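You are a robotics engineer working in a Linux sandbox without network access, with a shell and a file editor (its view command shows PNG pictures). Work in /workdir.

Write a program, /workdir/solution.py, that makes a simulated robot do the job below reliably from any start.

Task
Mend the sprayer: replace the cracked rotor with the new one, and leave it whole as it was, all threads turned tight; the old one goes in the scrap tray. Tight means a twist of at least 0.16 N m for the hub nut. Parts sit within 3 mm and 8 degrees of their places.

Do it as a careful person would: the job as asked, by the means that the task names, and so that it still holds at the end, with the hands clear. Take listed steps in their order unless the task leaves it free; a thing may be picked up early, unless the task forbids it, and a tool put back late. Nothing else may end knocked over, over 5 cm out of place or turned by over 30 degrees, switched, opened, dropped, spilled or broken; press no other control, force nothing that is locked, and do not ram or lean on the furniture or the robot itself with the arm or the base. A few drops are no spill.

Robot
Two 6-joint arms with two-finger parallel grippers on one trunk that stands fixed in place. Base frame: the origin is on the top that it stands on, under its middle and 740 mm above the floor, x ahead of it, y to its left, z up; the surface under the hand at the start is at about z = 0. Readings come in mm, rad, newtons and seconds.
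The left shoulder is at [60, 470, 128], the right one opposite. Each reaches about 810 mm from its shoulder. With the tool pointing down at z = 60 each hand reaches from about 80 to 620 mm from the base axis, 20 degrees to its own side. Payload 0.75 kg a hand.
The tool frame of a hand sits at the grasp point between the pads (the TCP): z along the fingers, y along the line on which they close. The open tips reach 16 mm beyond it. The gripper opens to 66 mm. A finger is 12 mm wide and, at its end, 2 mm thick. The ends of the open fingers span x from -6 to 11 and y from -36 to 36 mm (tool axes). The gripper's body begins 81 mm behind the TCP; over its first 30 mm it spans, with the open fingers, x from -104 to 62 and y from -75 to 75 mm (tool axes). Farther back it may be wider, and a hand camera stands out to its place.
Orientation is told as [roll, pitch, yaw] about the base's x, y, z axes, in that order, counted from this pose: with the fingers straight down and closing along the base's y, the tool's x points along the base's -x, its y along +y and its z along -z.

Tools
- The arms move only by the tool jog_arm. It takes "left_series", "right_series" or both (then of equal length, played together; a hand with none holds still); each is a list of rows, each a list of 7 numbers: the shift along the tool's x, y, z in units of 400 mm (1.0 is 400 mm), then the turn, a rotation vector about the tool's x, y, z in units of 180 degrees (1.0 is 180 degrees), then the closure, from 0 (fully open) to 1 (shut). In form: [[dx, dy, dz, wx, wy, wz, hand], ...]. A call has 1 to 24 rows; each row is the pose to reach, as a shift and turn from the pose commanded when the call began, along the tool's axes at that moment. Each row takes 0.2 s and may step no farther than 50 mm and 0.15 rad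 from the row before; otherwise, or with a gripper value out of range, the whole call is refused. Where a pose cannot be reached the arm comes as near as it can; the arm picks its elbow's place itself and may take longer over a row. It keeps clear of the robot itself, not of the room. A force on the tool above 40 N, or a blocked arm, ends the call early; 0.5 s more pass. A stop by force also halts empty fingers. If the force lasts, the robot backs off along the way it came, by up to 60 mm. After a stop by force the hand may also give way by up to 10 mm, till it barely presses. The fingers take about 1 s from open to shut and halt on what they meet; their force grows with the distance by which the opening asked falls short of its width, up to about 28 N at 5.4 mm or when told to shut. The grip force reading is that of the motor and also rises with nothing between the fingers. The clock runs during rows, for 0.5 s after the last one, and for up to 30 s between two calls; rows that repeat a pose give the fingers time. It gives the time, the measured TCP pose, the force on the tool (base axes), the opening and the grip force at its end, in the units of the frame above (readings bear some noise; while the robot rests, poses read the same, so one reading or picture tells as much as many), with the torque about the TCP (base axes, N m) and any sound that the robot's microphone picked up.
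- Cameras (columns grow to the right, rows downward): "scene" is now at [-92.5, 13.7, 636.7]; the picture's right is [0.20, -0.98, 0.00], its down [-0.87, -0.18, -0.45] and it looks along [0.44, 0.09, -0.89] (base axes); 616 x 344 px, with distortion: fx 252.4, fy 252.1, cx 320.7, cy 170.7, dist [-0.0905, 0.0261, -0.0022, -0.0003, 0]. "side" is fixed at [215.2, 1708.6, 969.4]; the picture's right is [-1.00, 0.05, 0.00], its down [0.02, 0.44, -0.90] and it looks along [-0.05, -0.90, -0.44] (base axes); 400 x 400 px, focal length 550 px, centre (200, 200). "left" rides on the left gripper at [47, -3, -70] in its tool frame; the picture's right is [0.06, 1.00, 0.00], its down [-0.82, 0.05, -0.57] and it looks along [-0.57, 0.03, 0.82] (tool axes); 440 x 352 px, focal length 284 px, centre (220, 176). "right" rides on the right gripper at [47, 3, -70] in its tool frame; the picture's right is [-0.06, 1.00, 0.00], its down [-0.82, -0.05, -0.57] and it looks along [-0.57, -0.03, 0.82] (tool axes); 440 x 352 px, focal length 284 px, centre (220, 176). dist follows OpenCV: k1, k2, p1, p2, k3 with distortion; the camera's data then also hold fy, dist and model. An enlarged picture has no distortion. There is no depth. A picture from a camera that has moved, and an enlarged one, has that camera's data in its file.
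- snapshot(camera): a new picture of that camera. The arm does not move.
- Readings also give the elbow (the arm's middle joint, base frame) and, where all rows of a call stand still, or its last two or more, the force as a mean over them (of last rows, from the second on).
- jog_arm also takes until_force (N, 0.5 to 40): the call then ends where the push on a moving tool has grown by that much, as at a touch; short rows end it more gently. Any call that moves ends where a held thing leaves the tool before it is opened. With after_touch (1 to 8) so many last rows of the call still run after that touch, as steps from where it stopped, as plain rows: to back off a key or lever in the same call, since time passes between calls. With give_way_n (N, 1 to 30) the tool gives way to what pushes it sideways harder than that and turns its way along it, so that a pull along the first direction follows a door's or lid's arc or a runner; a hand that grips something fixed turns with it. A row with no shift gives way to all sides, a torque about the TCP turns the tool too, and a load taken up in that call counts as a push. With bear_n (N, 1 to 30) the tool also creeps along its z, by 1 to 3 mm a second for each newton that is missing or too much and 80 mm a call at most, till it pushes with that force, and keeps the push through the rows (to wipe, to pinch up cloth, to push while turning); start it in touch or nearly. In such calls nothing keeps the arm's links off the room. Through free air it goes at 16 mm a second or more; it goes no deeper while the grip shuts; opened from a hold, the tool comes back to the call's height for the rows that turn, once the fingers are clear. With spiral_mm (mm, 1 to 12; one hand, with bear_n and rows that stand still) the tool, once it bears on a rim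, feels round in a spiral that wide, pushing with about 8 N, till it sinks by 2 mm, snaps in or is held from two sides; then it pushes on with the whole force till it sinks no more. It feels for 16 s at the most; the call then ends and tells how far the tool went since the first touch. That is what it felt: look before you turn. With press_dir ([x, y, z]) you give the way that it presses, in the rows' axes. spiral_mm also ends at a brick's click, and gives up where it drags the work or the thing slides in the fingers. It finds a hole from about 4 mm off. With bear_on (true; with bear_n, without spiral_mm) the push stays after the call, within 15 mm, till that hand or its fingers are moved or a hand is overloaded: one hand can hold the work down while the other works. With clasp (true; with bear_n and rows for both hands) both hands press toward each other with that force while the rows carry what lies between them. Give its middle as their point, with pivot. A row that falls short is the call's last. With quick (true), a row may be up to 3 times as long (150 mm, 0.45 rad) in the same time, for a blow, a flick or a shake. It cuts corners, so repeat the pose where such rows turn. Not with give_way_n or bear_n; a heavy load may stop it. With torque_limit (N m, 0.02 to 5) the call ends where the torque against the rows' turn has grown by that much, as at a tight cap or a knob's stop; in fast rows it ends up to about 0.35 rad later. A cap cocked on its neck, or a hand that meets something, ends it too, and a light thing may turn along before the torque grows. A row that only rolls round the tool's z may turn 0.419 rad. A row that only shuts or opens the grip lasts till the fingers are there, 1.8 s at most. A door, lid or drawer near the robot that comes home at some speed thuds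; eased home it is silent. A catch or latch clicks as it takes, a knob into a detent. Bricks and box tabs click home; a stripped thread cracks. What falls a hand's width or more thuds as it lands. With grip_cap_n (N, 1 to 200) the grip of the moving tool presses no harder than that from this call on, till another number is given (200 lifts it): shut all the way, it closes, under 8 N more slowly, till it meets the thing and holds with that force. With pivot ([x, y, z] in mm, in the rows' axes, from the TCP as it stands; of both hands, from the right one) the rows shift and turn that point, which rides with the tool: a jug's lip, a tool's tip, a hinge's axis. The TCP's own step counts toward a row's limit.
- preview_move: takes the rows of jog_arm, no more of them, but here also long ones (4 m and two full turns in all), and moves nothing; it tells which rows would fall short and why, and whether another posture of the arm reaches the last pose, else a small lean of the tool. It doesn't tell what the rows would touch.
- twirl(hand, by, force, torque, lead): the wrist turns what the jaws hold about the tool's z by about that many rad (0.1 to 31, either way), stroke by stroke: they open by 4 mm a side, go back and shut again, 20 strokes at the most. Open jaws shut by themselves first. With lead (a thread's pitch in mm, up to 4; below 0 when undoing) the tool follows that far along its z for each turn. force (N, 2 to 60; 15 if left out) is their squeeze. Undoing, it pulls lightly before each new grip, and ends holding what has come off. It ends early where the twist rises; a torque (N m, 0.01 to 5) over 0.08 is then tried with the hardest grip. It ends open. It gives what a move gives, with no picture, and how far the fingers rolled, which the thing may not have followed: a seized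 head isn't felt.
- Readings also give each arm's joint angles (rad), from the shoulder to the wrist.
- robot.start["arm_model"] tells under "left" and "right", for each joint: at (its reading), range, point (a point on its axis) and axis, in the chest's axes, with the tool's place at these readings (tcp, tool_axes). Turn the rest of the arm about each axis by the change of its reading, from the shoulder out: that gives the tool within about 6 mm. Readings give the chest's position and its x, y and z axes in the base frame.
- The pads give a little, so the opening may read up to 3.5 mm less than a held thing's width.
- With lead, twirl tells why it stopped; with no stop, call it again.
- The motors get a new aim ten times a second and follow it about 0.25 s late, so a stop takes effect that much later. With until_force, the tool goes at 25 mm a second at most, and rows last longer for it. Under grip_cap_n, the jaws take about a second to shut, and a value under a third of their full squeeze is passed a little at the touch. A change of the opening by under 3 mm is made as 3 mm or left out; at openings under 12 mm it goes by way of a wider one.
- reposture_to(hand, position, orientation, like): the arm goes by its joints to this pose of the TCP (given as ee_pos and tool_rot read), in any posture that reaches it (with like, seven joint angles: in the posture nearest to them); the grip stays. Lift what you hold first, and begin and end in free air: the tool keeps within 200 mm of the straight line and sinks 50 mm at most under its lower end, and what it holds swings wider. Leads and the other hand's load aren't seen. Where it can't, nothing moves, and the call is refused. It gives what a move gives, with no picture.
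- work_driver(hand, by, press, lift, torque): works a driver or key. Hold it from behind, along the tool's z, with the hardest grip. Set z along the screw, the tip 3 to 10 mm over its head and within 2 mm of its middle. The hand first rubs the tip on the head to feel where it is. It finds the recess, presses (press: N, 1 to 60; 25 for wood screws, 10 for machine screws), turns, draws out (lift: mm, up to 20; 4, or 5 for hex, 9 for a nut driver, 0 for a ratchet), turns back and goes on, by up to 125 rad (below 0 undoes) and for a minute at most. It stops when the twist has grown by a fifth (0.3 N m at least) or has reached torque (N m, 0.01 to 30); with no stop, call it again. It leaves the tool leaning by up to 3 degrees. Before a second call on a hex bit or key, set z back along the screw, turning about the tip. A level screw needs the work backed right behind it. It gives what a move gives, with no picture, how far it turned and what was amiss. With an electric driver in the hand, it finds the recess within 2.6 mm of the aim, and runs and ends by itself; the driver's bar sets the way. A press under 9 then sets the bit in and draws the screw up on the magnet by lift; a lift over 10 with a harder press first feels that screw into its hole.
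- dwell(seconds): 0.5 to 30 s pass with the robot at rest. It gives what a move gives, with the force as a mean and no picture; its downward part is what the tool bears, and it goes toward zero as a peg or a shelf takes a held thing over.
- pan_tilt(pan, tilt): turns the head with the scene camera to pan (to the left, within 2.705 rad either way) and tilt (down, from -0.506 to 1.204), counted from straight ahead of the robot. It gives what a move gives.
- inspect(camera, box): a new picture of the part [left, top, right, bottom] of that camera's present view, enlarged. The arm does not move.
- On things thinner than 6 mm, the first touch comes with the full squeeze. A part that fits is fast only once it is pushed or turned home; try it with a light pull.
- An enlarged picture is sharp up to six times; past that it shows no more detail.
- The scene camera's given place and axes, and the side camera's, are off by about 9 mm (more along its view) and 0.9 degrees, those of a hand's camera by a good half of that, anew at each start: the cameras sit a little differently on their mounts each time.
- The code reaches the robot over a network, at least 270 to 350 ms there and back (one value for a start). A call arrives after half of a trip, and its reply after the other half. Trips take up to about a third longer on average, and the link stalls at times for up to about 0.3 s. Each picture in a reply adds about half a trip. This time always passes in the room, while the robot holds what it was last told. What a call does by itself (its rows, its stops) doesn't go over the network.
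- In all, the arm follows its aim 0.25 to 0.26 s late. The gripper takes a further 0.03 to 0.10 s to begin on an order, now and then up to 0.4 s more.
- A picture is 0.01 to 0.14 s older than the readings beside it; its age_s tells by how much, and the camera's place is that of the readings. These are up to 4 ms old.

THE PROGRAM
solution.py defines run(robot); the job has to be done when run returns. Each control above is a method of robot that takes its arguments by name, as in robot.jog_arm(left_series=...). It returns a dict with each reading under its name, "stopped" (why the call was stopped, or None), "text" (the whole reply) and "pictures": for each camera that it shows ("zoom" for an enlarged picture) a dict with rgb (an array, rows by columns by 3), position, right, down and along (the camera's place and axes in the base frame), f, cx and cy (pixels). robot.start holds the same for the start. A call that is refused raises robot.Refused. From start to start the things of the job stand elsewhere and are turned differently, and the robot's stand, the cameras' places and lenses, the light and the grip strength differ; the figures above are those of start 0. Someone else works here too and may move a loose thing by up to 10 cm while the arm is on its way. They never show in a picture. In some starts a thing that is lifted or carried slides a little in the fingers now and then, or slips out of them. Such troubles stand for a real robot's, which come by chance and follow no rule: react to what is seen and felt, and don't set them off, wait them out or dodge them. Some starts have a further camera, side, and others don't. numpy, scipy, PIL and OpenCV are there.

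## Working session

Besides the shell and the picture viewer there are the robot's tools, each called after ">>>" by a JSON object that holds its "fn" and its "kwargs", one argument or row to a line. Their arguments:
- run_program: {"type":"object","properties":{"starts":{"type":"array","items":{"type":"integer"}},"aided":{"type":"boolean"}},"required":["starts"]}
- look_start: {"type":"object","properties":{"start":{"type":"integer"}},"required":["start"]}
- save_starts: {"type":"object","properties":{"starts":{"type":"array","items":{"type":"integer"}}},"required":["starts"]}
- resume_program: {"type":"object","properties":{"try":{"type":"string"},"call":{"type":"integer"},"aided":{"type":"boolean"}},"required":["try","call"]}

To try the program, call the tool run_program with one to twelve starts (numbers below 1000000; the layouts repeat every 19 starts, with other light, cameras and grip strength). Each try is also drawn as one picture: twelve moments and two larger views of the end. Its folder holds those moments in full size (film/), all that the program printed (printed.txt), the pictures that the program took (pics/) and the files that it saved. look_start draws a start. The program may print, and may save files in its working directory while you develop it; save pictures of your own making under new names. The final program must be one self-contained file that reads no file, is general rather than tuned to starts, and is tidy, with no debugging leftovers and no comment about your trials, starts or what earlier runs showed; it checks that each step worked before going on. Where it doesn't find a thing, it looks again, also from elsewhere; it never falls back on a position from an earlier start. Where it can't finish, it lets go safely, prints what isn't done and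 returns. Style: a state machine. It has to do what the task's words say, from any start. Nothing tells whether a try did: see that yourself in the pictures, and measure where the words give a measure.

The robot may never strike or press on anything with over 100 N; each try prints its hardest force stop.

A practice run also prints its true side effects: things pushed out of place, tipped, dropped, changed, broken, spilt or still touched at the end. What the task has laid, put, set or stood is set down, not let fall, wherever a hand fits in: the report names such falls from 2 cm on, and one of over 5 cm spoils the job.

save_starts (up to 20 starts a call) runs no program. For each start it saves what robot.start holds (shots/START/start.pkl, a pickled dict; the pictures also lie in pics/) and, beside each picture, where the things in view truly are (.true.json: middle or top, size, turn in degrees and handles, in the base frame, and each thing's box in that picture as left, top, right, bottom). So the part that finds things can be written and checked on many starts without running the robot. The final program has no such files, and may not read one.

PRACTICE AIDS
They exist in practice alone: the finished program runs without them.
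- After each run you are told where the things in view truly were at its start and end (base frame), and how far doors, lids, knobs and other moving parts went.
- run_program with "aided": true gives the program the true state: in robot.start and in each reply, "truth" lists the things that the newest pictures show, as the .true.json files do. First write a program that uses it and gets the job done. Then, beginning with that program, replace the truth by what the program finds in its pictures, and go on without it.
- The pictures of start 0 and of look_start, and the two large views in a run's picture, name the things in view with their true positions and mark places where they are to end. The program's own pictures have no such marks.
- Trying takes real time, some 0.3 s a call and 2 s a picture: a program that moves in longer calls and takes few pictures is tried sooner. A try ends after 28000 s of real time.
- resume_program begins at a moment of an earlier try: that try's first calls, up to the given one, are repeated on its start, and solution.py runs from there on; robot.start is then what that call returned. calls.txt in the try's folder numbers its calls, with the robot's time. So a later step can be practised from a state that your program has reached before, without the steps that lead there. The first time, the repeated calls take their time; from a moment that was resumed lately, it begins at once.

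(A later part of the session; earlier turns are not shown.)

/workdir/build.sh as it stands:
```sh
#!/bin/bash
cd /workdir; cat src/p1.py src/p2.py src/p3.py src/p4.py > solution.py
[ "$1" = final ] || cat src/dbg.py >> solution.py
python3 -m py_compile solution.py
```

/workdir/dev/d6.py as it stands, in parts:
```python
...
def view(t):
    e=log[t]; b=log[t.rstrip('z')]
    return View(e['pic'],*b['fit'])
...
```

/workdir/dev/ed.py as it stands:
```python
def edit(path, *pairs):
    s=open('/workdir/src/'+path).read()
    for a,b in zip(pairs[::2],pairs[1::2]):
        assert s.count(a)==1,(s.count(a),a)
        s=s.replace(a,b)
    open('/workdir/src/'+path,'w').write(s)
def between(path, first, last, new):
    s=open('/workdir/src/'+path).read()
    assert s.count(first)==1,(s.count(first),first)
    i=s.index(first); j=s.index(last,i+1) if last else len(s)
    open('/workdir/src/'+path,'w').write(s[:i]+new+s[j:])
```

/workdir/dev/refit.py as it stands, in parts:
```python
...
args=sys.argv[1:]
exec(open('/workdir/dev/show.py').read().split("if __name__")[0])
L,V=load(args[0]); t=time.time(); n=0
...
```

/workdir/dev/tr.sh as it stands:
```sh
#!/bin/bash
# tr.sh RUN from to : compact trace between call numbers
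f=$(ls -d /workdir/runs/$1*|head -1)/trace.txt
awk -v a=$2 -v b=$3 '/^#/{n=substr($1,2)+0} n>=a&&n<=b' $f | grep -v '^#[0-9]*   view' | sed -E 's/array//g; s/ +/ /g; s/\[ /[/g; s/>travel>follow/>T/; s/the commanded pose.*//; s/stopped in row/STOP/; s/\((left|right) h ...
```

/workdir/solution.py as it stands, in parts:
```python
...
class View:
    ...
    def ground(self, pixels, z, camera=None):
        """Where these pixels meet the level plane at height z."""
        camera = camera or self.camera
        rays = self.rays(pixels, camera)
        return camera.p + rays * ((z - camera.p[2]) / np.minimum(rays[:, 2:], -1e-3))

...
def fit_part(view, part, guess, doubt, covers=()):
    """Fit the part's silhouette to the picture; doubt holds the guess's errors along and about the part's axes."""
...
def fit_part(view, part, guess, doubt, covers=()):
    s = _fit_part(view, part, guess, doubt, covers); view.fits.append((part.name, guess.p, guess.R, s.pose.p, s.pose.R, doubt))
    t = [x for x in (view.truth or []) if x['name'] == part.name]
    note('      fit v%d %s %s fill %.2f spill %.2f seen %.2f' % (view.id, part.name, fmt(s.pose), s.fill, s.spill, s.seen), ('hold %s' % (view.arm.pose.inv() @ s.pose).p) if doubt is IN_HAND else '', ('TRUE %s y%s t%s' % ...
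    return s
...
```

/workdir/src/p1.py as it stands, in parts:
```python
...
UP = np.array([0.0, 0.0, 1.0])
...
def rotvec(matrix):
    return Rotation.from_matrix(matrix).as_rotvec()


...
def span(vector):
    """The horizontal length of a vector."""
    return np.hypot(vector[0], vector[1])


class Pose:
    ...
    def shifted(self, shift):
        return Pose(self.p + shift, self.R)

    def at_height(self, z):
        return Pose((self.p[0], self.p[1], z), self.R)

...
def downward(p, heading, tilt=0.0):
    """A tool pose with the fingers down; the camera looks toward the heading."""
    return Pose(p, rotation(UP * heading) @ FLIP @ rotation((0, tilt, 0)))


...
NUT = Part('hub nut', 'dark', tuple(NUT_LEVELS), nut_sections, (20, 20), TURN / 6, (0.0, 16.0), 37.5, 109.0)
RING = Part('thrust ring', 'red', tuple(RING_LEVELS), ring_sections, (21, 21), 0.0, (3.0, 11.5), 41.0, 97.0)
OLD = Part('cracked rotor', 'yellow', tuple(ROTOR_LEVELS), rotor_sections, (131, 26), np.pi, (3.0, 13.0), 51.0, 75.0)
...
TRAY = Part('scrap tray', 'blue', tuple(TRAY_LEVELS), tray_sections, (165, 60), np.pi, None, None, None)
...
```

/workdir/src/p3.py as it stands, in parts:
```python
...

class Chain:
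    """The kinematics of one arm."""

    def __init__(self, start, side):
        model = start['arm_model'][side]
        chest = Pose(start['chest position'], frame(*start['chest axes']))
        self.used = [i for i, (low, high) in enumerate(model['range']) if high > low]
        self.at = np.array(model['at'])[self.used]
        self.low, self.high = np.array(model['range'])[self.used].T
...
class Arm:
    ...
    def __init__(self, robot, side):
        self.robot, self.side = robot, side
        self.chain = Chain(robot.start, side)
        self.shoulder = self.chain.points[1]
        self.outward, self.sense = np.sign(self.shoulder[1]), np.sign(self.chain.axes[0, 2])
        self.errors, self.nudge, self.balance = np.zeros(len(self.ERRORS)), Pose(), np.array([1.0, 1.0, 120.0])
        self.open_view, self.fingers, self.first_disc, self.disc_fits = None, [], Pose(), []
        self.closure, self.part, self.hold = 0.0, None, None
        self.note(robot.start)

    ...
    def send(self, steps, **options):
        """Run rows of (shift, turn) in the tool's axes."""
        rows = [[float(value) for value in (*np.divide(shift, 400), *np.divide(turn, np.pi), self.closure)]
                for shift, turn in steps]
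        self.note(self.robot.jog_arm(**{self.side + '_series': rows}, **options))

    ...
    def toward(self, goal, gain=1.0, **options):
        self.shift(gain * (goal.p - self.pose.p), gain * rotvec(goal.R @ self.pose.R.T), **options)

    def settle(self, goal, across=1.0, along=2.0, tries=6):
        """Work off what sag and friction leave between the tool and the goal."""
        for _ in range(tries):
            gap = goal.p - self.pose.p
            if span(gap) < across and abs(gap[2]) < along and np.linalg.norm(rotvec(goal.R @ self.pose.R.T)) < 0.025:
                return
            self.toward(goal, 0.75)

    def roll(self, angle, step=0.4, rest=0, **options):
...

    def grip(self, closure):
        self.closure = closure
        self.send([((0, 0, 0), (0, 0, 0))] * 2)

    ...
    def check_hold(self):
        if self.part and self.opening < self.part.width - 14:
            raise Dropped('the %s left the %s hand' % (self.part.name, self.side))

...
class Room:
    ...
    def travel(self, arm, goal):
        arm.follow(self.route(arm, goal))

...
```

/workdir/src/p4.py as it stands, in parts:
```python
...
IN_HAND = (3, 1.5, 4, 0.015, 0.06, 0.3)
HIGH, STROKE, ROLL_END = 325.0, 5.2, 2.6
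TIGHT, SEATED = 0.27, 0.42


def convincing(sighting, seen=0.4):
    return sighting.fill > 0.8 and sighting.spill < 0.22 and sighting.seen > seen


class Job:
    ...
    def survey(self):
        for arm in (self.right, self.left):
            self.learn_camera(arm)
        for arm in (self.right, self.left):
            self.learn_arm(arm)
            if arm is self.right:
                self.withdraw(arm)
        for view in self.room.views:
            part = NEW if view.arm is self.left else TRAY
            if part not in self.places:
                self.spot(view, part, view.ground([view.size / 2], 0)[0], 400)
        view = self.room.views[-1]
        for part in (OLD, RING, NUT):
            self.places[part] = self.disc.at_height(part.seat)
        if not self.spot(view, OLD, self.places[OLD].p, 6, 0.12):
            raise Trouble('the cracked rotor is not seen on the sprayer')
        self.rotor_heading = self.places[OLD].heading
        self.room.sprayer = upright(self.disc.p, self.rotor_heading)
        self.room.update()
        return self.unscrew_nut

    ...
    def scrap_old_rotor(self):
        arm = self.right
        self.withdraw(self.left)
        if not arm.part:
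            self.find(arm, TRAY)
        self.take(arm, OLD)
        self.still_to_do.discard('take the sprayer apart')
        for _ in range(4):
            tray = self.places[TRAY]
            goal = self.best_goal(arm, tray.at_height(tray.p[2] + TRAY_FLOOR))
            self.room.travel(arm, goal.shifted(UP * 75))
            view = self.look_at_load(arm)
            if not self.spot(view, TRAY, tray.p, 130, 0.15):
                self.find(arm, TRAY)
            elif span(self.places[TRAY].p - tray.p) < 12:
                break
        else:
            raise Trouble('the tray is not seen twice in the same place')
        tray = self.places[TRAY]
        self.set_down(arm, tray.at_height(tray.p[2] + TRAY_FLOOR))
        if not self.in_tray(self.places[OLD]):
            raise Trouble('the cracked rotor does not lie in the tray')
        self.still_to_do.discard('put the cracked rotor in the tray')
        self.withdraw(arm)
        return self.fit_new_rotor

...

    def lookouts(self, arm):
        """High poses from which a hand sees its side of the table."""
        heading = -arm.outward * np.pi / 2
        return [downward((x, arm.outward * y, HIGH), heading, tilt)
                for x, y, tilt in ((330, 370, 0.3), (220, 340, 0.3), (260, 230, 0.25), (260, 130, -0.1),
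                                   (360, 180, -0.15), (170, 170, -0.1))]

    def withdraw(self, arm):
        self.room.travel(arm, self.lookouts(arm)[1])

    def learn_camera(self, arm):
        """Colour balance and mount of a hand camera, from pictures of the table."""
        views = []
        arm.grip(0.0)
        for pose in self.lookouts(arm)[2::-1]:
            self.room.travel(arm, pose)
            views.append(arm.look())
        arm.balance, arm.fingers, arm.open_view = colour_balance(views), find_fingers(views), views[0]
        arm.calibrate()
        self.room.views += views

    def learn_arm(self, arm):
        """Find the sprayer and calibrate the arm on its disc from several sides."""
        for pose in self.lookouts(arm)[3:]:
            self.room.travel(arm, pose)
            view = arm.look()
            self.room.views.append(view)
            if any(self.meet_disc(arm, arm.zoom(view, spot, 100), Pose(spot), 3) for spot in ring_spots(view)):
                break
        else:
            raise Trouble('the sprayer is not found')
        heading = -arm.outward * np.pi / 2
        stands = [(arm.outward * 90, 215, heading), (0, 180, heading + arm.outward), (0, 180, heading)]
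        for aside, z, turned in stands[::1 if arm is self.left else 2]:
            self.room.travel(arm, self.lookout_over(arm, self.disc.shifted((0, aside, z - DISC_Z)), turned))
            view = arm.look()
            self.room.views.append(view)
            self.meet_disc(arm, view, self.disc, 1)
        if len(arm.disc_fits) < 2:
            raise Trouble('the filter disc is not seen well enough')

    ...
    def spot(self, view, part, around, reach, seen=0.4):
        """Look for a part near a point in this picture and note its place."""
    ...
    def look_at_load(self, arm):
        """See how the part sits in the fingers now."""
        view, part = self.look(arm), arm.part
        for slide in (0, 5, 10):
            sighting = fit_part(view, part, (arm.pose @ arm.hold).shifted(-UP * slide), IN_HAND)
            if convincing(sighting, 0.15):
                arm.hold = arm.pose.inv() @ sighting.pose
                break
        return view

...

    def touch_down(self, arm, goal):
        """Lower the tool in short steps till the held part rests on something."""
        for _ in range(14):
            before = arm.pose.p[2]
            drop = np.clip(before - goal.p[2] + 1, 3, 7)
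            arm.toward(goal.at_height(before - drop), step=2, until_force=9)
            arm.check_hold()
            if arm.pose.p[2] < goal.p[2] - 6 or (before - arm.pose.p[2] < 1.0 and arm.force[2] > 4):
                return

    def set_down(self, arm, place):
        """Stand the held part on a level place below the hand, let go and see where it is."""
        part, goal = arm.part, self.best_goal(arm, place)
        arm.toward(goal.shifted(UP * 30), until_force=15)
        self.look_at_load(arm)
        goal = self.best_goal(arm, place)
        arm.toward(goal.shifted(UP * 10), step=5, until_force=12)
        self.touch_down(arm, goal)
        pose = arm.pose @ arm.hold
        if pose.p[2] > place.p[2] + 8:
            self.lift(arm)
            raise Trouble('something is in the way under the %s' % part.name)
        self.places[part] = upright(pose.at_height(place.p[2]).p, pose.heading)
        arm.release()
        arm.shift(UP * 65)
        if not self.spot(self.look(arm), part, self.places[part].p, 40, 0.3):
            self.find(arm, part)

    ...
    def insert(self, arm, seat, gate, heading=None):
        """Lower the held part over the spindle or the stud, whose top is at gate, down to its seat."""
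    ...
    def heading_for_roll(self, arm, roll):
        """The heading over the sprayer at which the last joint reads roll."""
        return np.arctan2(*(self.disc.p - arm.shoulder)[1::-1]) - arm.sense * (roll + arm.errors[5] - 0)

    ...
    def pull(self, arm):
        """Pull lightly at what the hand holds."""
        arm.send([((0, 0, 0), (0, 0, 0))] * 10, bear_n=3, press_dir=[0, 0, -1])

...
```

View /workdir/v/a.png

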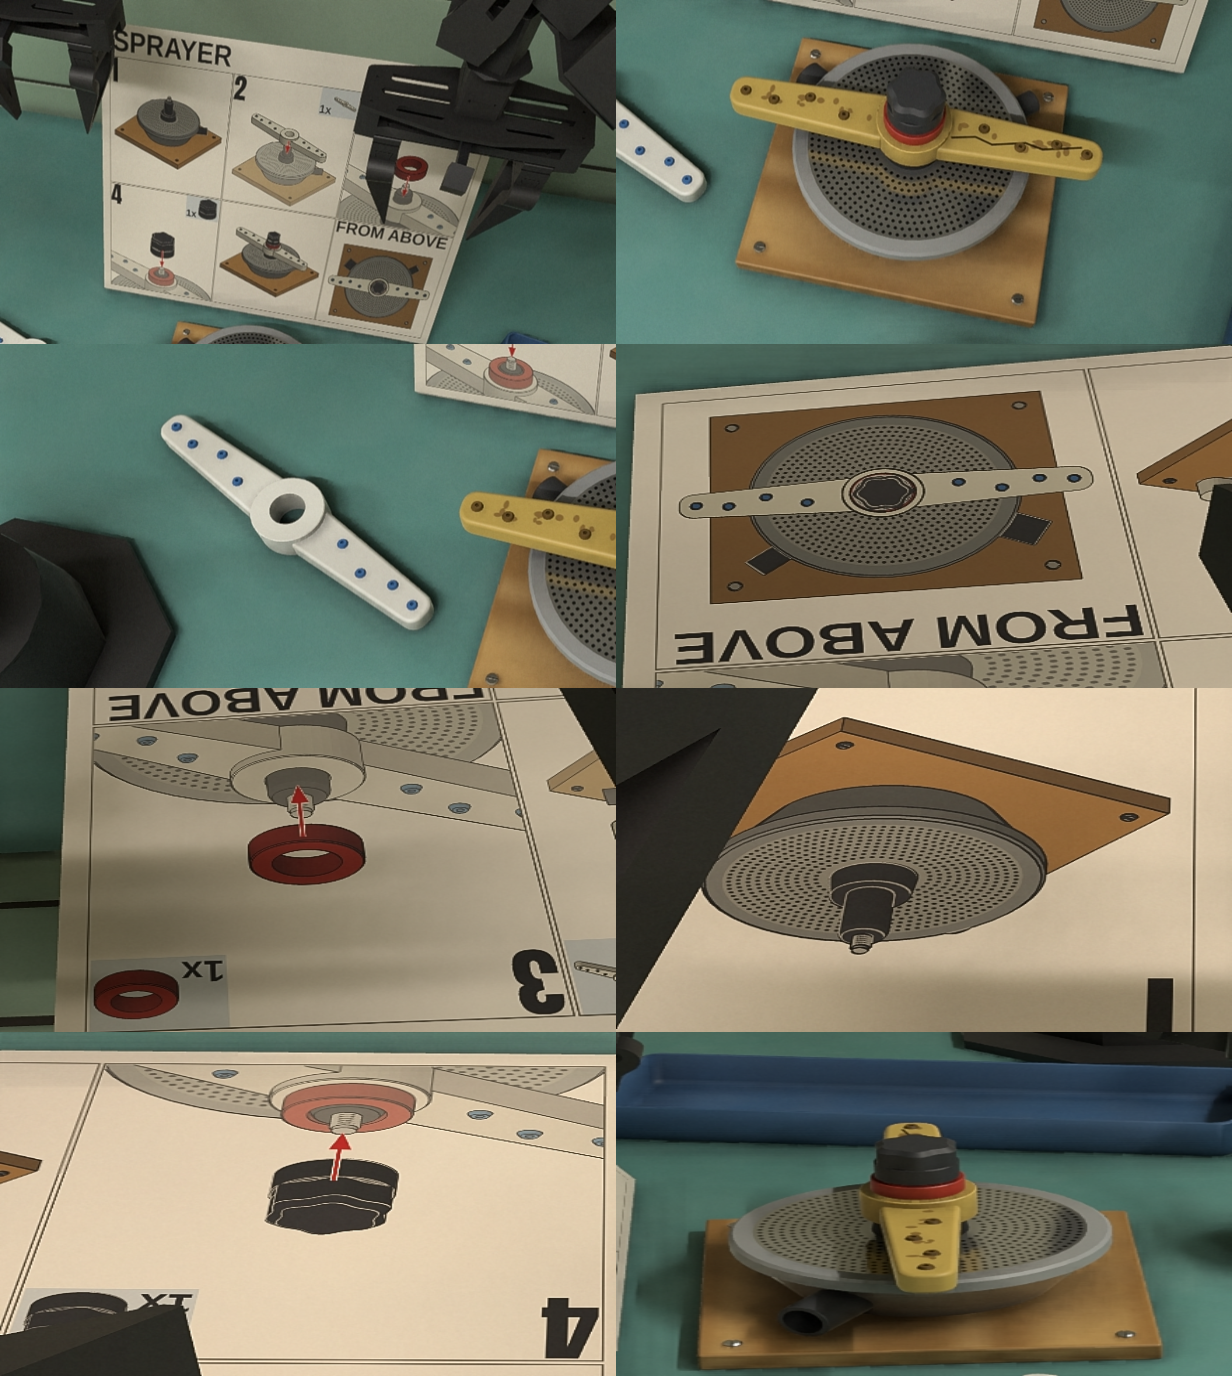

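```bash
cd /workdir && cat > /tmp/e.py <<'EOF'
import sys; sys.path.insert(0,'/workdir/dev')
from ed import *
edit('p4.py',
"return sighting.fill > 0.8 and sighting.spill < 0.22 and sighting.seen > seen",
"return sighting.edged > 0.5 and sighting.fill > 0.55 and sighting.spill < 0.4 and sighting.seen > seen",
"""        heading = -arm.outward * np.pi / 2
        return [downward((x, arm.outward * y, HIGH), heading, tilt)
                for x, y, tilt in ((330, 370, 0.3), (220, 340, 0.3), (260, 230, 0.25), (260, 130, -0.1),
                                   (360, 180, -0.15), (170, 170, -0.1))]
""","""        return [downward((x, arm.outward * y, HIGH), arm.inward, tilt) for x, y, tilt in stands]
""",
"def lookouts(self, arm):","def lookouts(self, arm, stands=TABLE_STANDS + SPRAYER_STANDS):",
"self.room.travel(arm, self.lookouts(arm)[1])","self.room.travel(arm, *self.lookouts(arm, [REST_STAND]))",
"for pose in self.lookouts(arm)[2::-1]:","for pose in self.lookouts(arm, TABLE_STANDS):",
"for pose in self.lookouts(arm)[3:]:","for pose in self.lookouts(arm, SPRAYER_STANDS):",
"TIGHT, SEATED = 0.27, 0.42\n","""TIGHT, SEATED = 0.27, 0.42

# High stands for a hand: x, distance to its own side and tilt.
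REST_STAND = (220, 340, 0.3)
TABLE_STANDS = [(260, 230, 0.25), (120, 270, 0.3), REST_STAND, (350, 360, 0.3)]
SPRAYER_STANDS = [(260, 130, -0.1), (360, 180, -0.15), (170, 170, -0.1)]
""",
"roll + arm.errors[5] - 0","roll + arm.errors[5]",
"""            if part not in self.places:
                self.spot(view, part, view.ground([view.size / 2], 0)[0], 400)""",
"""            if part not in self.places:
                self.spot(view, part, view.ground([view.size / 2], 0)[0], 400, 0.55)""",
"if not self.spot(view, TRAY, tray.p, 130, 0.15):","if not self.spot(view, TRAY, tray.p, 130, 0.1):",
"""            sighting = fit_part(view, part, (arm.pose @ arm.hold).shifted(-UP * slide), IN_HAND)
""","""            sighting = fit_part(view, part, (arm.pose @ arm.hold).shifted(-UP * slide), IN_HAND)
""",
"        arm.send([((0, 0, 0), (0, 0, 0))] * 10, bear_n=3, press_dir=[0, 0, -1])","        arm.press(3 * UP, 10)",
)
between('p4.py',"    def touch_down(","    def set_down(",'''    def touch_down(self, arm, goal):
        """Lower the tool till the held part rests on something."""
        idle = 0
        while arm.pose.p[2] > goal.p[2] + 5 and idle < 3:
            before = arm.pose.p[2]
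            arm.toward(goal.at_height(max(before - 7, goal.p[2] + 2)), step=2, until_force=10)
            arm.check_hold()
            idle = idle + 1 if before - arm.pose.p[2] < 1 else 0
        arm.press(-2 * UP, 8)
        arm.check_hold()

''')
s=open('/workdir/src/p4.py').read()
s=s.replace("-arm.outward * np.pi / 2","arm.inward")
open('/workdir/src/p4.py','w').write(s)
edit('p3.py',
"        self.errors, self.nudge, self.balance =","        self.inward = -self.outward * np.pi / 2\n        self.errors, self.nudge, self.balance =",
"    def grip(self, closure):",'''    def press(self, force, rows, **options):
        """Creep along a force, given in the work frame's axes, till the tool bears it."""
        size = float(np.linalg.norm(force))
        self.send([STILL] * rows, bear_n=size, press_dir=(force @ self.pose.R / size).tolist(), **options)

    def grip(self, closure):''',
"self.send([((0, 0, 0), (0, 0, 0))] * 2)","self.send([STILL] * 2)",
"class Chain:","STILL = ((0, 0, 0), (0, 0, 0))\n\n\nclass Chain:",
"""            if span(gap) < across and abs(gap[2]) < along and np.linalg.norm(rotvec(goal.R @ self.pose.R.T)) < 0.025:
                return
            self.toward(goal, 0.75)
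""","""            if span(gap) < across and abs(gap[2]) < along and np.linalg.norm(rotvec(goal.R @ self.pose.R.T)) < 0.025:
                return
            self.toward(goal.at_height(self.pose.p[2]) if abs(gap[2]) < along else goal, 0.75)
""")
edit('p1.py',"(3.0, 11.5)","(3.0, 12.5)")
EOF
python3 /tmp/e.py && ./build.sh && python3 -c "import ast;ast.parse(open('solution.py').read())" && dev/tr.sh 015 200 330 170 | grep -v "disc v" | head -120
```

```text
#200 347s l fit_new_rotor>touch_down>toward n4 until | [203.9 47.1 124.7] h-90 t(0.0 11.6) f[0.4 -2.2 0.1] mz-0.01 o51.0 q7 -0.26
#201 349s l fit_new_rotor>touch_down>toward n4 until | [204. 46.8 118.5] h-90 t(0.3 11.2) f[0.3 -1.7 1.2] mz0.03 o51.0 q7 -0.26
#202 350s l fit_new_rotor>touch_down>toward n4 until | [202. 47.7 111.6] h-90 t(0.3 11.3) f[0.8 -1.7 0.8] mz-0.01 o51.0 q7 -0.25
#203 352s l fit_new_rotor>touch_down>toward n4 until | [202.4 46.9 105.6] h-90 t(0.5 10.8) f[1.2 -2.1 1.5] mz0.01 o51.0 q7 -0.24
#204 354s l fit_new_rotor>touch_down>toward n4 until | [202.7 46.6 98.4] h-90 t(0.3 11.3) f[-0.2 1.3 0. ] mz0.00 o51.0 q7 -0.24
#205 355s l fit_new_rotor>touch_down>toward n2 until | [202.8 45.9 96.2] h-90 t(0.3 11.3) f[-0.2 -0.2 1.3] mz0.01 o51.0 q7 -0.24
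#206 356s l fit_new_rotor>touch_down>toward n2 until | [202.7 45.9 95.3] h-90 t(0.2 11.2) f[-0.6 2.8 -2.2] mz0.02 o51.0 q7 -0.25 STOP 2 the force on the tool changed by a
#207 358s l fit_new_rotor>touch_down>toward n2 until | [203.5 46.5 95.5] h-90 t(0.1 11.6) f[-1.9 1.1 0.5] mz-0.01 o51.0 q7 -0.25
#208 359s l fit_new_rotor>touch_down>toward n2 until | [203.5 47.1 96.3] h-90 t(0.3 11.5) f[-1.8 5.3 -1.7] mz-0.01 o51.0 q7 -0.24 STOP 2 the force on the tool changed by 
#209 360s l fit_new_rotor>touch_down>toward n2 until | [203.7 46.4 96.1] h-90 t(0.3 11.3) f[-0.7 1.2 1.4] mz0.01 o51.0 q7 -0.24
#210 362s l fit_new_rotor>touch_down>toward n2 until | [203.5 46.6 95.1] h-90 t(0.3 11.3) f[-1. 2.8 -1.7] mz0.00 o51.0 q7 -0.25 STOP 2 the force on the tool changed by as
#211 363s l fit_new_rotor>touch_down>toward n2 until | [203.5 46.5 95. ] h-90 t(0.3 11.2) f[-0.7 1.1 -0.4] mz0.05 o51.0 q7 -0.25
#212 365s l fit_new_rotor>touch_down>toward n2 until | [203.4 46.8 95. ] h-90 t(0.2 11.4) f[-1.6 4.7 -0.8] mz-0.02 o51.0 q7 -0.25 STOP 2 the force on the tool changed by 
#213 366s l fit_new_rotor>touch_down>toward n2 until | [203.6 46. 95.1] h-90 t(0.2 11.2) f[-0.2 -1.1 6. ] mz0.00 o51.0 q7 -0.25
 fit v48 new rotor [203.1 51.8 77. ] h91 t(0.6 -2.0) fill 0.77 spill 0.35 seen 0.58 hold [2. -0.7 18.6] TRUE [199.0, 49.0, 86.0] y90.0 t0
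 fit v48 new rotor [203.5 51.2 76.1] h90 t(-0.1 -1.3) fill 0.77 spill 0.27 seen 0.59 hold [1.2 -0.3 19.4] TRUE [199.0, 49.0, 86.0] y90.0 t0
 fit v48 new rotor [203.6 51.1 75.9] h90 t(-0.2 -1.1) fill 0.77 spill 0.29 seen 0.59 hold [1. -0.2 19.6] TRUE [199.0, 49.0, 86.0] y90.0 t0
#215 369s l fit_new_rotor>release>grip n2 | [203.6 46.3 95. ] h-90 t(0.2 11.3) f[0.5 1.1 -0.6] mz0.01 o66.1 q7 -0.25
#216 371s l fit_new_rotor>fit_on_spindle n6 | [202.6 48.3 139.4] h-90 t(0.3 12.3) f[1. -0.8 -2.7] mz0.00 o66.1 q7 -0.25 
 fit v49 new rotor [203.9 50.4 75.1] h-90 t(-0.0 -0.1) fill 0.95 spill 0.10 seen 0.58 TRUE [199.0, 49.0, 86.0] y90.0 t0
#218 374s l fit_ring>release>grip n2 | [202.8 47.8 141.2] h-90 t(0.3 12.2) f[-0.1 -1.1 -2.5] mz-0.02 o66.1 q7 -0.25
#219 375s l fit_ring>approach>T n1 | [203. 47.9 157.2] h-90 t(0.2 12.3) f[0. -0.6 -3.2] mz-0.01 o66.1 q7 -0.26
#220 379s l fit_ring>approach>T n12 | [235.4 333.3 160.5] h-90 t(0.1 10.8) f[2.5 -1.7 1.8] mz0.06 o66.1 q7 -0.72
#221 380s l fit_ring>approach>T n2 | [235.4 334.6 162.7] h-90 t(0.2 -1.3) f[2.9 -2.2 1.2] mz-0.01 o66.1 q7 -0.89
#222 383s l fit_ring>approach>T n10 | [438.6 443.2 158.2] h-90 t(-0.5 -1.7) f[-3.7 0.6 -2.2] mz-0.01 o66.1 q7 -1.49
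#223 384s l fit_ring>approach>T n4 | [444.2 440.7 87.7] h-90 t(0.3 -2.0) f[1.5 0.4 1.8] mz-0.01 o66.1 q7 -1.49
 fit v50 thrust ring [440.5 449.5 -1.3] h-90 t(-0.0 -0.3) fill 0.95 spill 0.03 seen 1.00 TRUE [435.0, 448.0, 6.0] y-90.0 t0
#225 388s l fit_ring>approach>toward n8 until | [439.8 445.8 43.6] h-90 t(-0.4 -0.3) f[0.1 0. 1.7] mz0.01 o66.1 q7 -1.48
 fit v51 thrust ring [440.8 449.2 -0.8] h-90 t(-0.0 -0.3) fill 0.96 spill 0.02 seen 1.00 TRUE [435.0, 448.0, 6.0] y-90.0 t0
#227 390s l fit_ring>approach>toward n4 until | [441.7 444.4 19.6] h-90 t(0.0 -0.3) f[-0.2 0. 2.2] mz0.02 o66.1 q7 -1.47
#228 391s l fit_ring>settle>toward n1 | [440.7 445.4 18.2] h-90 t(0.0 0.2) f[0.9 -0.1 1.5] mz0.02 o66.1 q7 -1.46
 fit v52 thrust ring [441.1 449.4 -0.2] h-90 t(0.2 -0.1) fill 0.96 spill 0.02 seen 1.00 TRUE [435.0, 448.0, 6.0] y-90.0 t0
#230 393s l fit_ring>close_on>grip n2 | [440.5 445.5 17.8] h-90 t(0.0 0.2) f[1.5 -0.5 5.7] mz0.03 o40.9 q7 -1.46
#231 395s l fit_ring>lift>toward n5 | [434.3 446.4 27.7] h-90 t(-1.7 0.3) f[0.4 0.4 -2.7] mz0.04 o40.9 q7 -1.46
#232 397s l fit_ring>lift>toward n5 | [440. 446. 48.4] h-90 t(0.2 0.4) f[1.1 0.2 -1.6] mz-0.01 o40.9 q7 -1.46
#233 398s l fit_ring>lift>toward n5 | [440.2 446.5 67. ] h-90 t(0.1 0.4) f[-0.4 -0.7 -2.7] mz0.01 o40.9 q7 -1.46
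 fit v53 thrust ring [440.9 450.2 48.7] h-90 t(0.1 -0.1) fill 0.93 spill 0.00 seen 0.93 hold [3.6 0.6 18.3] TRUE [435.0, 449.0, 55.0] y-90.0 t0
#235 401s l fit_ring>insert>T n3 | [439.7 445.6 124. ] h-90 t(0.0 0.2) f[0.2 -0.6 -3.8] mz0.01 o40.9 q7 -1.46
#236 403s l fit_ring>insert>T n8 | [283.2 380.1 130.5] h-90 t(1.5 -0.1) f[2.9 -0.4 0.4] mz-0.01 o40.9 q7 -1.14
#237 404s l fit_ring>insert>T n2 | [277.7 382.5 156.6] h-90 t(0.5 0.5) f[-0.2 -0.1 -2.2] mz-0.02 o40.9 q7 -1.14
#238 408s l fit_ring>insert>T n14 | [207.2 51.7 156.5] h-90 t(1.3 1.0) f[-1.4 4.9 -2.5] mz0.00 o40.9 q7 -0.28
 fit v54 thrust ring [208.1 55.3 138.5] h-90 t(1.2 0.9) fill 0.94 spill 0.00 seen 0.93 hold [3.3 0.6 18.2] TRUE [203.0, 54.0, 144.0] y-90.0 t2
#240 410s l fit_ring>settle>toward n1 | [204.7 46.1 156.2] h-90 t(1.2 -0.1) f[0.3 -0.2 1.5] mz-0.02 o40.9 q7 -0.27
#241 411s l fit_ring>settle>toward n1 | [200.8 47. 148. ] h-90 t(0.1 -0.0) f[1.1 -0.9 1.4] mz0.02 o40.9 q7 -0.28
#242 412s l fit_ring>settle>toward n1 | [201.1 47.2 147.9] h-90 t(0.1 -0.0) f[-0.4 2.2 0. ] mz0.00 o40.9 q7 -0.28
#243 413s l fit_ring>settle>toward n1 | [202.8 48. 147.7] h-90 t(0.1 -0.0) f[-1.2 2. -0.7] mz0.00 o40.9 q7 -0.28
 fit v55 thrust ring [203.2 52.2 129.4] h-90 t(0.0 -0.1) fill 0.94 spill 0.01 seen 0.92 hold [4. 0.5 18.4] TRUE [198.0, 51.0, 135.0] y-90.0 t0
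#245 415s l fit_ring>settle>toward n2 | [203. 47.6 137.4] h-90 t(0.2 -0.1) f[0. -0.5 2.1] mz0.01 o40.9 q7 -0.28
#246 416s l fit_ring>settle>toward n1 | [202.9 48.1 133.2] h-90 t(-0.1 0.4) f[-0.1 -0.5 1. ] mz0.01 o40.9 q7 -0.29
#247 417s l fit_ring>settle>toward n1 | [203.2 46.9 130.4] h-90 t(0.1 0.1) f[0.7 -0.4 1. ] mz0.01 o40.9 q7 -0.28
 fit v56 thrust ring [203.8 50.9 111.9] h-90 t(-0.2 0.2) fill 0.95 spill 0.04 seen 0.92 hold [4.1 0.4 18.5] TRUE [198.0, 50.0, 118.0] y-90.0 t0
#249 419s l fit_ring>touch_down>toward n4 until | [203.6 46.8 125.3] h-90 t(0.1 0.1) f[0.3 -1.7 1.5] mz0.00 o40.9 q7 -0.29
#250 421s l fit_ring>touch_down>toward n4 until | [202.8 48.2 115.4] h-90 t(0.4 -0.0) f[1. -3.5 1.2] mz0.01 o40.9 q7 -0.28
#251 422s l fit_ring>touch_down>toward n2 until | [202.7 47.9 115.3] h-90 t(0.4 -0.1) f[-0.2 0.1 6.8] mz-0.04 o40.9 q7 -0.28
 fit v57 thrust ring [203.3 51.9 96.9] h-89 t(0.1 0.9) fill 0.82 spill 0.04 seen 0.92 hold [4. 0.1 18.3] TRUE [198.0, 51.0, 103.0] y-90.0 t0
#253 424s l fit_ring>release>grip n2 | [203.3 47.2 113. ] h-90 t(0.5 -0.3) f[0.1 -0.6 1.7] mz0.02 o65.8 q7 -0.28
#254 426s l fit_ring>fit_on_spindle n4 | [202.7 49.2 138.4] h-90 t(-0.1 1.4) f[0. -0.4 -2.2] mz0.00 o65.8 q7 -0.28 
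 fit v58 thrust ring [203.2 51.6 96.2] h-90 t(0.2 -0.0) fill 0.96 spill 0.00 seen 0.70 TRUE [198.0, 51.0, 103.0] y-90.0 t0
#256 428s l start_nut>release>grip n2 | [202.3 48.7 139.7] h-90 t(-0.0 1.3) f[0.2 0.3 -2.7] mz-0.03 o65.8 q7 -0.28
#257 429s l start_nut>approach>T n1 | [203. 47.3 158.7] h-90 t(-0.0 1.4) f[0.6 -0.3 -2.9] mz0.01 o65.8 q7 -0.28
#258 432s l start_nut>approach>T n8 | [229.2 228. 165.7] h-90 t(0.1 0.3) f[1.6 -2.5 0.7] mz0.02 o65.8 q7 -0.56
#259 433s l start_nut>approach>T n1 | [231.2 228.8 165.7] h-90 t(0.0 -0.9) f[1.9 -3.3 1.3] mz-0.01 o65.8 q7 -0.58
#260 436s l start_nut>approach>T n9 | [347.4 407.6 159.8] h-90 t(-0.4 -1.6) f[-2.7 0.9 -0.3] mz0.00 o65.8 q7 -1.34
#261 437s l start_nut>approach>T n3 | [350.9 404.4 94.2] h-90 t(0.5 -2.0) f[0. 0.3 2.3] mz-0.05 o65.8 q7 -1.34
 fit v59 hub nut [349.2 411.2 0.6] h79 t(0.2 0.1) fill 0.95 spill 0.00 seen 1.00 TRUE [344.0, 409.0, 14.0] y139.0 t0
#263 440s l start_nut>approach>toward n8 until | [349.5 410.3 50.6] h-90 t(-0.4 -0.5) f[0.6 0.8 2. ] mz0.03 o65.8 q7 -1.34
 fit v60 hub nut [349.2 410.9 0.6] h79 t(0.3 0.0) fill 0.99 spill 0.00 seen 1.00 TRUE [344.0, 409.0, 14.0] y139.0 t0
#265 442s l start_nut>approach>toward n5 until | [349.9 411.9 25.1] h-90 t(-0.2 0.1) f[0.4 0.1 1.4] mz0.04 o65.8 q7 -1.33
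#266 443s l start_nut>settle>toward n1 | [348.6 412. 23.9] h-90 t(-0.2 0.2) f[0.4 -0.2 1.9] mz0.01 o65.8 q7 -1.33
#267 444s l start_nut>settle>toward n1 | [348.2 410.9 23.7] h-90 t(-0.2 0.2) f[-0.7 0.4 0.5] mz0.00 o65.8 q7 -1.32
#268 446s l start_nut>settle>toward n1 | [348.9 410.8 22.9] h-90 t(0.3 0.1) f[2.4 -0.3 0.8] mz-0.01 o65.8 q7 -1.32
#269 446s l start_nut>settle>toward n1 | [348.5 411.2 22.8] h-90 t(0.2 0.1) f[1.6 -1.3 -2. ] mz0.00 o65.8 q7 -1.32
#270 448s l start_nut>settle>toward n1 | [346. 411.5 22.9] h-90 t(-0.5 0.1) f[-0.7 -0.5 -1.6] mz-0.02 o65.8 q7 -1.33
#271 448s l start_nut>settle>toward n1 | [347.2 411.5 24.3] h-90 t(-0.7 0.1) f[-1.4 0.7 -1.5] mz-0.04 o65.8 q7 -1.33
 fit v61 hub nut [349.5 411.1 0.6] h79 t(0.2 0.1) fill 0.99 spill 0.00 seen 1.00 TRUE [344.0, 409.0, 14.0] y139.0 t0
#273 450s l start_nut>settle>toward n1 | [349.2 411.6 24.8] h-90 t(-0.1 0.2) f[0. 0.8 -1.8] mz0.03 o65.8 q7 -1.32
#274 452s l start_nut>close_on>grip n2 | [349.4 411.1 25. ] h-90 t(-0.0 0.2) f[-2.5 0.5 0.5] mz-0.01 o37.4 q7 -1.32
#275 454s l start_nut>lift>toward n5 | [348.5 411.8 42.3] h-90 t(-0.1 0.2) f[1.6 -0.2 -2.8] mz-0.03 o37.4 q7 -1.32
#276 455s l start_nut>lift>toward n5 | [348.5 411.8 61.2] h-90 t(-0.3 0.3) f[0.8 -0.1 -3.6] mz-0.03 o37.4 q7 -1.32
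#277 457s l start_nut>lift>toward n4 | [351.3 411.5 76.8] h-90 t(-0.1 0.2) f[1. -1.1 -1.2] mz-0.05 o37.4 q7 -1.32
 fit v62 hub nut [351.7 411.5 52.9] h-101 t(-0.3 -0.4) fill 0.98 spill 0.00 seen 0.95 hold [-0.1 0.5 23.9] TRUE [346.0, 410.0, 66.0] y139.0 t0
#279 463s l start_nut>insert>T n22 | [349.8 410.6 149.9] h56 t(0.2 0.7) f[1. -0.4 -2.7] mz0.02 o37.4 q7 1.20 
#280 464s l start_nut>insert>T n3 | [350.5 410.5 160.7] h75 t(0.2 0.7) f[0.9 -0.6 -2.3] mz-0.03 o37.4 q7 1.55 
#281 468s l start_nut>insert>T n16 | [205. 53.8 160.7] h75 t(-0.9 0.0) f[-1.8 5.2 -1.6] mz0.00 o37.4 q7 2.60 
 fit v63 hub nut [206. 53.2 136.6] h65 t(-1.0 -0.3) fill 0.99 spill 0.21 seen 0.94 hold [1.7 -0.5 24. ] TRUE [200.0, 52.0, 150.0] y-56.0 t1
#283 470s l start_nut>settle>toward n1 | [205.5 52.8 155.7] h76 t(-0.1 0.0) f[-2.1 4.4 -2.1] mz0.00 o37.4 q7 2.61
#284 471s l start_nut>settle>toward n1 | [204.3 51. 155.8] h76 t(0.1 0.6) f[0.5 -1.5 0.8] mz0.00 o37.4 q7 2.60
#285 472s l start_nut>settle>toward n1 | [204.3 51.3 153.9] h75 t(0.1 0.6) f[1.2 -3.5 0.8] mz0.01 o37.4 q7 2.59
#286 473s l start_nut>settle>toward n1 | [203.8 52.7 153.3] h75 t(0.3 0.2) f[0.1 0. -0.4] mz-0.01 o37.4 q7 2.59
 fit v64 hub nut [203.3 52.4 129.1] h64 t(-0.1 -0.2) fill 0.99 spill 0.05 seen 0.95 hold [0.3 0.3 24.1] TRUE [198.0, 51.0, 143.0] y-56.0 t0
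#288 475s l start_nut>settle>toward n1 | [204.3 51.9 152.5] h75 t(0.2 0.5) f[0.7 -3.2 0.9] mz-0.02 o37.4 q7 2.60
 fit v65 hub nut [203.7 50.9 128.4] h65 t(-0.4 0.3) fill 0.99 spill 0.06 seen 0.95 hold [0.9 0.1 24.1] TRUE [198.0, 50.0, 142.0] y-56.0 t0
#290 476s l start_nut>settle>toward n1 | [203.6 52.2 152.1] h75 t(0.6 0.5) f[-0.9 2.2 0.5] mz0.01 o37.4 q7 2.60
#291 477s l start_nut>settle>toward n1 | [203.7 52.2 151.5] h75 t(0.6 0.5) f[-0.6 -0.4 1.6] mz-0.03 o37.4 q7 2.59
#292 479s l start_nut>touch_down>toward n4 until | [204.6 52.4 144.4] h75 t(0.6 0.0) f[0.1 0.1 1. ] mz0.02 o37.4 q7 2.59
#293 481s l start_nut>touch_down>toward n2 until | [204. 52.2 142.2] h75 t(0.6 0.0) f[0.5 -0.3 1.2] mz0.04 o37.4 q7 2.59 STOP 2 the force on the tool changed by as much
#294 482s l start_nut>touch_down>toward n2 until | [204. 52.2 142.2] h75 t(0.6 -0.1) f[-2.2 1.9 -0.2] mz-0.03 o37.4 q7 2.59
#295 483s l start_nut>touch_down>toward n2 until | [204. 52.2 142.2] h75 t(0.5 0.1) f[-0.2 1.5 -3.5] mz-0.02 o37.4 q7 2.59 STOP 2 the force on the tool changed by as much
#296 484s l start_nut>touch_down>toward n2 until | [204.3 52.5 142.2] h75 t(0.6 0.2) f[-1.2 -0.4 0.6] mz0.00 o37.4 q7 2.59
#297 486s l start_nut>touch_down>toward n2 until | [204.3 52. 142.1] h76 t(0.5 0.3) f[-0.5 0.6 9.7] mz-0.01 o37.4 q7 2.60
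 fit v66 hub nut [203.7 51. 118.2] h65 t(-0.2 0.3) fill 1.00 spill 0.05 seen 0.95 hold [1.2 0. 24.1] TRUE [198.0, 50.0, 132.0] y-55.0 t0
#299 492s l start_nut>roll n23 bear_ | [203.9 52.3 141. ] h138 t(0.2 -0.2) f[-1.8 0.4 5.2] mz0.04 o37.4 q7 -2.59 
#300 494s l start_nut>pull n10 bear_,press | [203.9 52.3 141.1] h138 t(0.2 -0.4) f[-1.4 0.7 -7.8] mz0.06 o37.4 q7 -2.59 
#301 496s l start_nut>release>grip n2 | [203.8 52.6 141.1] h138 t(0.2 -0.5) f[-1.1 2.4 -1.3] mz0.01 o56.3 q7 -2.59
 fit v67 hub nut [203.9 51.2 116.8] h128 t(0.2 0.0) fill 0.76 spill 0.00 seen 1.00 TRUE [198.0, 50.0, 131.0] y8.0 t0
 fit v67 hub nut [203.9 51.2 116.8] h8 t(-0.1 0.1) fill 0.77 spill 0.00 seen 1.00 TRUE [198.0, 50.0, 131.0] y8.0 t0
 fit v68 hub nut [203.9 51.2 116.9] h128 t(0.1 0.0) fill 0.86 spill 0.00 seen 1.00 TRUE [198.0, 50.0, 131.0] y8.0 t0
#304 501s l tighten_nut>grip_nut>roll n13 | [206. 51.5 144.7] h76 t(1.0 -0.3) f[-0.5 0.1 0.4] mz-0.02 o56.3 q7 2.58 
#305 502s l tighten_nut>settle>toward n1 | [204.4 50. 141.7] h76 t(0.7 -0.1) f[1.5 -2.9 0.9] mz-0.01 o56.3 q7 2.61
#306 503s l tighten_nut>settle>toward n1 | [203.5 50.5 137.7] h76 t(0.1 -0.5) f[0.3 -4.7 1.2] mz-0.03 o56.3 q7 2.61
#307 504s l tighten_nut>settle>toward n1 | [203. 50.9 137.2] h76 t(0.1 -0.4) f[2.5 -6. 0.7] mz-0.03 o56.3 q7 2.61
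#308 505s l tighten_nut>settle>toward n1 | [202.9 51.4 137.3] h76 t(0.2 -0.5) f[0.9 -3.3 -1.5] mz-0.01 o56.3 q7 2.61
#309 506s l tighten_nut>settle>toward n1 | [203. 51.9 141.5] h76 t(0.0 0.1) f[2. -4.8 0.3] mz0.03 o56.3 q7 2.60
#310 508s l tighten_nut>close_on>grip n2 | [203.5 52. 141.8] h76 t(-0.0 0.1) f[2.2 -6.3 -0.4] mz-0.03 o37.7 q7 2.61
#311 511s l tighten_nut>roll n13 bear_,torqu | [203.4 51.9 140.6] h138 t(0.6 0.9) f[1.1 -0.2 6.8] mz0.06 o37.7 q7 -2.58 
#312 513s l tighten_nut>release>grip n2 | [203.4 52. 140.6] h138 t(0.7 0.9) f[0. 2.5 -1.5] mz0.01 o56.5 q7 -2.59
 fit v69 hub nut [204.1 51. 116. ] h131 t(0.1 -0.3) fill 0.82 spill 0.00 seen 1.00 TRUE [198.0, 50.0, 130.0] y70.0 t0
#314 517s l tighten_nut>grip_nut>roll n13 | [204.2 50.6 139.9] h76 t(-0.3 0.5) f[0.5 -1.6 0.5] mz0.02 o56.5 q7 2.59 
#315 518s l tighten_nut>settle>toward n1 | [203.5 52.6 140. ] h77 t(0.1 -0.0) f[-0.2 3.6 -1.6] mz0.01 o56.5 q7 2.61
#316 519s l tighten_nut>settle>toward n1 | [203.5 52.1 140.1] h78 t(0.0 0.2) f[-0.4 2.5 0.1] mz-0.03 o56.5 q7 2.62
```

>>> {"fn": "run_program", "kwargs": {
  "starts": [1,12,10,3,4,8],
  "aided": true
}}

```text
start 1: the program ran to its end; ended at 490 s after 257 calls; force stops 0; side effects: wash arm worn was dropped, not set down; picture: runs/016_start1/film.png
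truly, at the start (base frame, mm): new rotor middle [378.0, 343.0, 11.0], turned 57.0 degrees; thrust ring middle [398.0, 50.0, 103.0], turned -90.0 degrees; hub nut middle [398.0, 50.0, 123.0], turned -90.0 degrees; cracked rotor middle [398.0, 50.0, 86.0], turned -90.0 degrees; wash scrap tray top [330.0, -260.0, 4.0], turned 22.0 degrees; long chime bar middle [108.0, -90.0, 3.0], turned -95.0 degrees; scrap tray middle [330.0, -260.0, 18.0], turned 22.0 degrees; short chime bar middle [48.0, 130.0, 3.0], turned -79.0 degrees; leaflet middle [675.0, 41.0, 133.0], turned -78.0 degrees
truly, at the end (base frame, mm): new rotor middle [378.0, 343.0, 11.0], turned 57.0 degrees; thrust ring middle [433.0, 243.0, 6.0], turned -90.0 degrees; hub nut middle [224.0, 93.0, 14.0], turned 118.0 degrees; cracked rotor middle [233.0, -271.0, 32.0], turned 167.0 degrees; wash scrap tray top [330.0, -259.0, 4.0], turned 22.0 degrees; scrap tray middle [330.0, -259.0, 18.0], turned 22.0 degrees; long chime bar middle [108.0, -90.0, 3.0], turned -95.0 degrees; short chime bar middle [48.0, 130.0, 3.0], turned -79.0 degrees
scrap_old_rotor: the tray is not seen twice in the same place
scrap_old_rotor: the tray is not seen twice in the same place
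Giving up: the tray is not seen twice in the same place. Not done: fit the new rotor, fit the thrust ring, put the cracked rotor in the tray, tighten the hub nut.

start 12: the program ran to its end; ended at 641 s after 368 calls; force stops 0; side effects: none; picture: runs/016_start12/film.png
truly, at the start (base frame, mm): new rotor middle [237.0, 333.0, 11.0], turned -157.0 degrees; hub nut middle [148.0, 50.0, 123.0], turned -90.0 degrees; cracked rotor middle [148.0, 50.0, 86.0], turned -90.0 degrees; wash scrap tray top [126.0, -237.0, 4.0], turned 10.0 degrees; leaflet middle [436.0, -37.0, 133.0], turned -88.0 degrees; scrap tray middle [126.0, -237.0, 18.0], turned 10.0 degrees
truly, at the end (base frame, mm): new rotor middle [147.0, 51.0, 86.0], turned -90.0 degrees; thrust ring middle [147.0, 50.0, 103.0], turned -83.0 degrees; hub nut middle [148.0, 50.0, 123.0], turned -56.0 degrees; cracked rotor middle [132.0, -239.0, 15.0], turned -170.0 degrees; wash scrap tray top [126.0, -237.0, 4.0], turned 10.0 degrees; leaflet middle [436.0, -37.0, 133.0], turned -88.0 degrees; scrap tray middle [126.0, -237.0, 18.0], turned 10.0 degrees; long chime bar middle [-142.0, -90.0, 3.0], turned -95.0 degrees; short chime bar middle [-202.0, 130.0, 3.0], turned -79.0 degrees
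hub nut tightened to a reading of 0.48 N m
check: the new rotor is not seen in its place
check: the hub nut is not seen in its place
Giving up: the hub nut is not seen in its place. Not done: tighten the hub nut.

start 10: the program ran to its end; ended at 622 s after 367 calls; force stops 0; side effects: none; picture: runs/016_start10/film.png
truly, at the start (base frame, mm): new rotor middle [46.0, 274.0, 11.0], turned -136.0 degrees; hub nut middle [198.0, 0.0, 123.0], turned -90.0 degrees; cracked rotor middle [198.0, 0.0, 86.0], turned -90.0 degrees; leaflet middle [458.0, 115.0, 133.0], turned -101.0 degrees; scrap tray middle [186.0, -228.0, 18.0], turned 6.0 degrees
truly, at the end (base frame, mm): new rotor middle [198.0, -1.0, 86.0], turned -90.0 degrees; thrust ring middle [198.0, 0.0, 103.0], turned -105.0 degrees; hub nut middle [198.0, 0.0, 123.0], turned 128.0 degrees; cracked rotor middle [177.0, -230.0, 15.0], turned 6.0 degrees; wash scrap tray top [186.0, -228.0, 4.0], turned 6.0 degrees; scrap tray middle [186.0, -228.0, 18.0], turned 6.0 degrees; leaflet middle [458.0, 115.0, 133.0], turned -101.0 degrees; long chime bar middle [-92.0, -140.0, 3.0], turned -95.0 degrees; short chime bar middle [-152.0, 80.0, 3.0], turned -79.0 degrees
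hub nut tightened to a reading of 0.52 N m
check: the hub nut is not seen in its place
check: the hub nut is not seen in its place
Giving up: the hub nut is not seen in its place. Not done: tighten the hub nut.

start 3: the program ran to its end; ended at 599 s after 363 calls; force stops 0; side effects: none; picture: runs/016_start3/film.png
truly, at the start (base frame, mm): new rotor middle [271.0, 228.0, 11.0], turned 3.0 degrees; thrust ring middle [298.0, 50.0, 103.0], turned -90.0 degrees; hub nut middle [298.0, 50.0, 123.0], turned -90.0 degrees; cracked rotor middle [298.0, 50.0, 86.0], turned -90.0 degrees; wash scrap tray top [289.0, -256.0, 4.0], turned 15.0 degrees; leaflet middle [563.0, 152.0, 133.0], turned -95.0 degrees; scrap tray middle [289.0, -256.0, 18.0], turned 15.0 degrees; long chime bar middle [8.0, -90.0, 3.0], turned -95.0 degrees
truly, at the end (base frame, mm): new rotor middle [298.0, 51.0, 86.0], turned 90.0 degrees; thrust ring middle [298.0, 50.0, 103.0], turned 1.0 degrees; hub nut middle [298.0, 50.0, 128.0], turned 142.0 degrees; cracked rotor middle [288.0, -258.0, 15.0], turned -165.0 degrees; wash scrap tray top [289.0, -256.0, 4.0], turned 15.0 degrees; leaflet middle [563.0, 152.0, 133.0], turned -95.0 degrees; scrap tray middle [289.0, -256.0, 18.0], turned 15.0 degrees; long chime bar middle [8.0, -90.0, 3.0], turned -95.0 degrees; short chime bar middle [-52.0, 130.0, 3.0], turned -79.0 degrees
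tighten_nut: the nut is not seen on the stud
tighten_nut: the fingers shut to 31 mm, which is not the hub nut
Giving up: the fingers shut to 31 mm, which is not the hub nut. Not done: tighten the hub nut.

start 4: the program ran to its end; ended at 690 s after 387 calls; force stops 0; side effects: wash arm is still touched; wash ring is still touched; picture: runs/016_start4/film.png
truly, at the start (base frame, mm): new rotor middle [68.0, 253.0, 11.0], turned 53.0 degrees; thrust ring middle [198.0, 50.0, 103.0], turned -90.0 degrees; hub nut middle [198.0, 50.0, 123.0], turned -90.0 degrees; cracked rotor middle [198.0, 50.0, 86.0], turned -90.0 degrees; leaflet middle [509.0, 124.0, 133.0], turned -94.0 degrees; scrap tray middle [119.0, -221.0, 18.0], turned 1.0 degrees
truly, at the end (base frame, mm): new rotor middle [197.0, 50.0, 86.0], turned -126.0 degrees; thrust ring middle [198.0, 49.0, 103.0], turned 103.0 degrees; hub nut middle [198.0, 50.0, 127.0], turned 71.0 degrees; cracked rotor middle [125.0, -222.0, 15.0], turned 177.0 degrees; wash scrap tray top [119.0, -221.0, 4.0], turned 1.0 degrees; scrap tray middle [119.0, -221.0, 18.0], turned 1.0 degrees; long chime bar middle [-92.0, -90.0, 3.0], turned -95.0 degrees; leaflet middle [509.0, 124.0, 133.0], turned -94.0 degrees; short chime bar middle [-152.0, 130.0, 3.0], turned -79.0 degrees
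tighten_nut: the nut is not seen on the stud
tighten_nut: the nut is not seen on the stud
Giving up: the nut is not seen on the stud. Not done: tighten the hub nut.

start 8: the program ran to its end; ended at 397 s after 221 calls; force stops 0; side effects: wash arm worn was dropped, not set down; picture: runs/016_start8/film.png
truly, at the start (base frame, mm): new rotor middle [253.0, 338.0, 11.0], turned -107.0 degrees; thrust ring middle [398.0, 50.0, 103.0], turned -90.0 degrees; hub nut middle [398.0, 50.0, 123.0], turned -90.0 degrees; cracked rotor middle [398.0, 50.0, 86.0], turned -90.0 degrees; wash scrap tray top [511.0, -235.0, 4.0], turned 1.0 degrees; long chime bar middle [108.0, -90.0, 3.0], turned -95.0 degrees; short chime bar middle [48.0, 130.0, 3.0], turned -79.0 degrees; scrap tray middle [511.0, -235.0, 18.0], turned 1.0 degrees; leaflet middle [658.0, 121.0, 133.0], turned -88.0 degrees
truly, at the end (base frame, mm): new rotor middle [253.0, 338.0, 11.0], turned -107.0 degrees; thrust ring middle [411.0, 244.0, 6.0], turned -90.0 degrees; hub nut middle [223.0, 64.0, 14.0], turned 111.0 degrees; cracked rotor middle [164.0, -159.0, 15.0], turned -111.0 degrees; wash scrap tray top [511.0, -235.0, 4.0], turned 1.0 degrees; long chime bar middle [108.0, -90.0, 3.0], turned -95.0 degrees; short chime bar middle [48.0, 130.0, 3.0], turned -79.0 degrees
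scrap_old_rotor: the scrap tray is not found
scrap_old_rotor: the scrap tray is not found
Giving up: the scrap tray is not found. Not done: fit the new rotor, fit the thrust ring, put the cracked rotor in the tray, tighten the hub nut.
```

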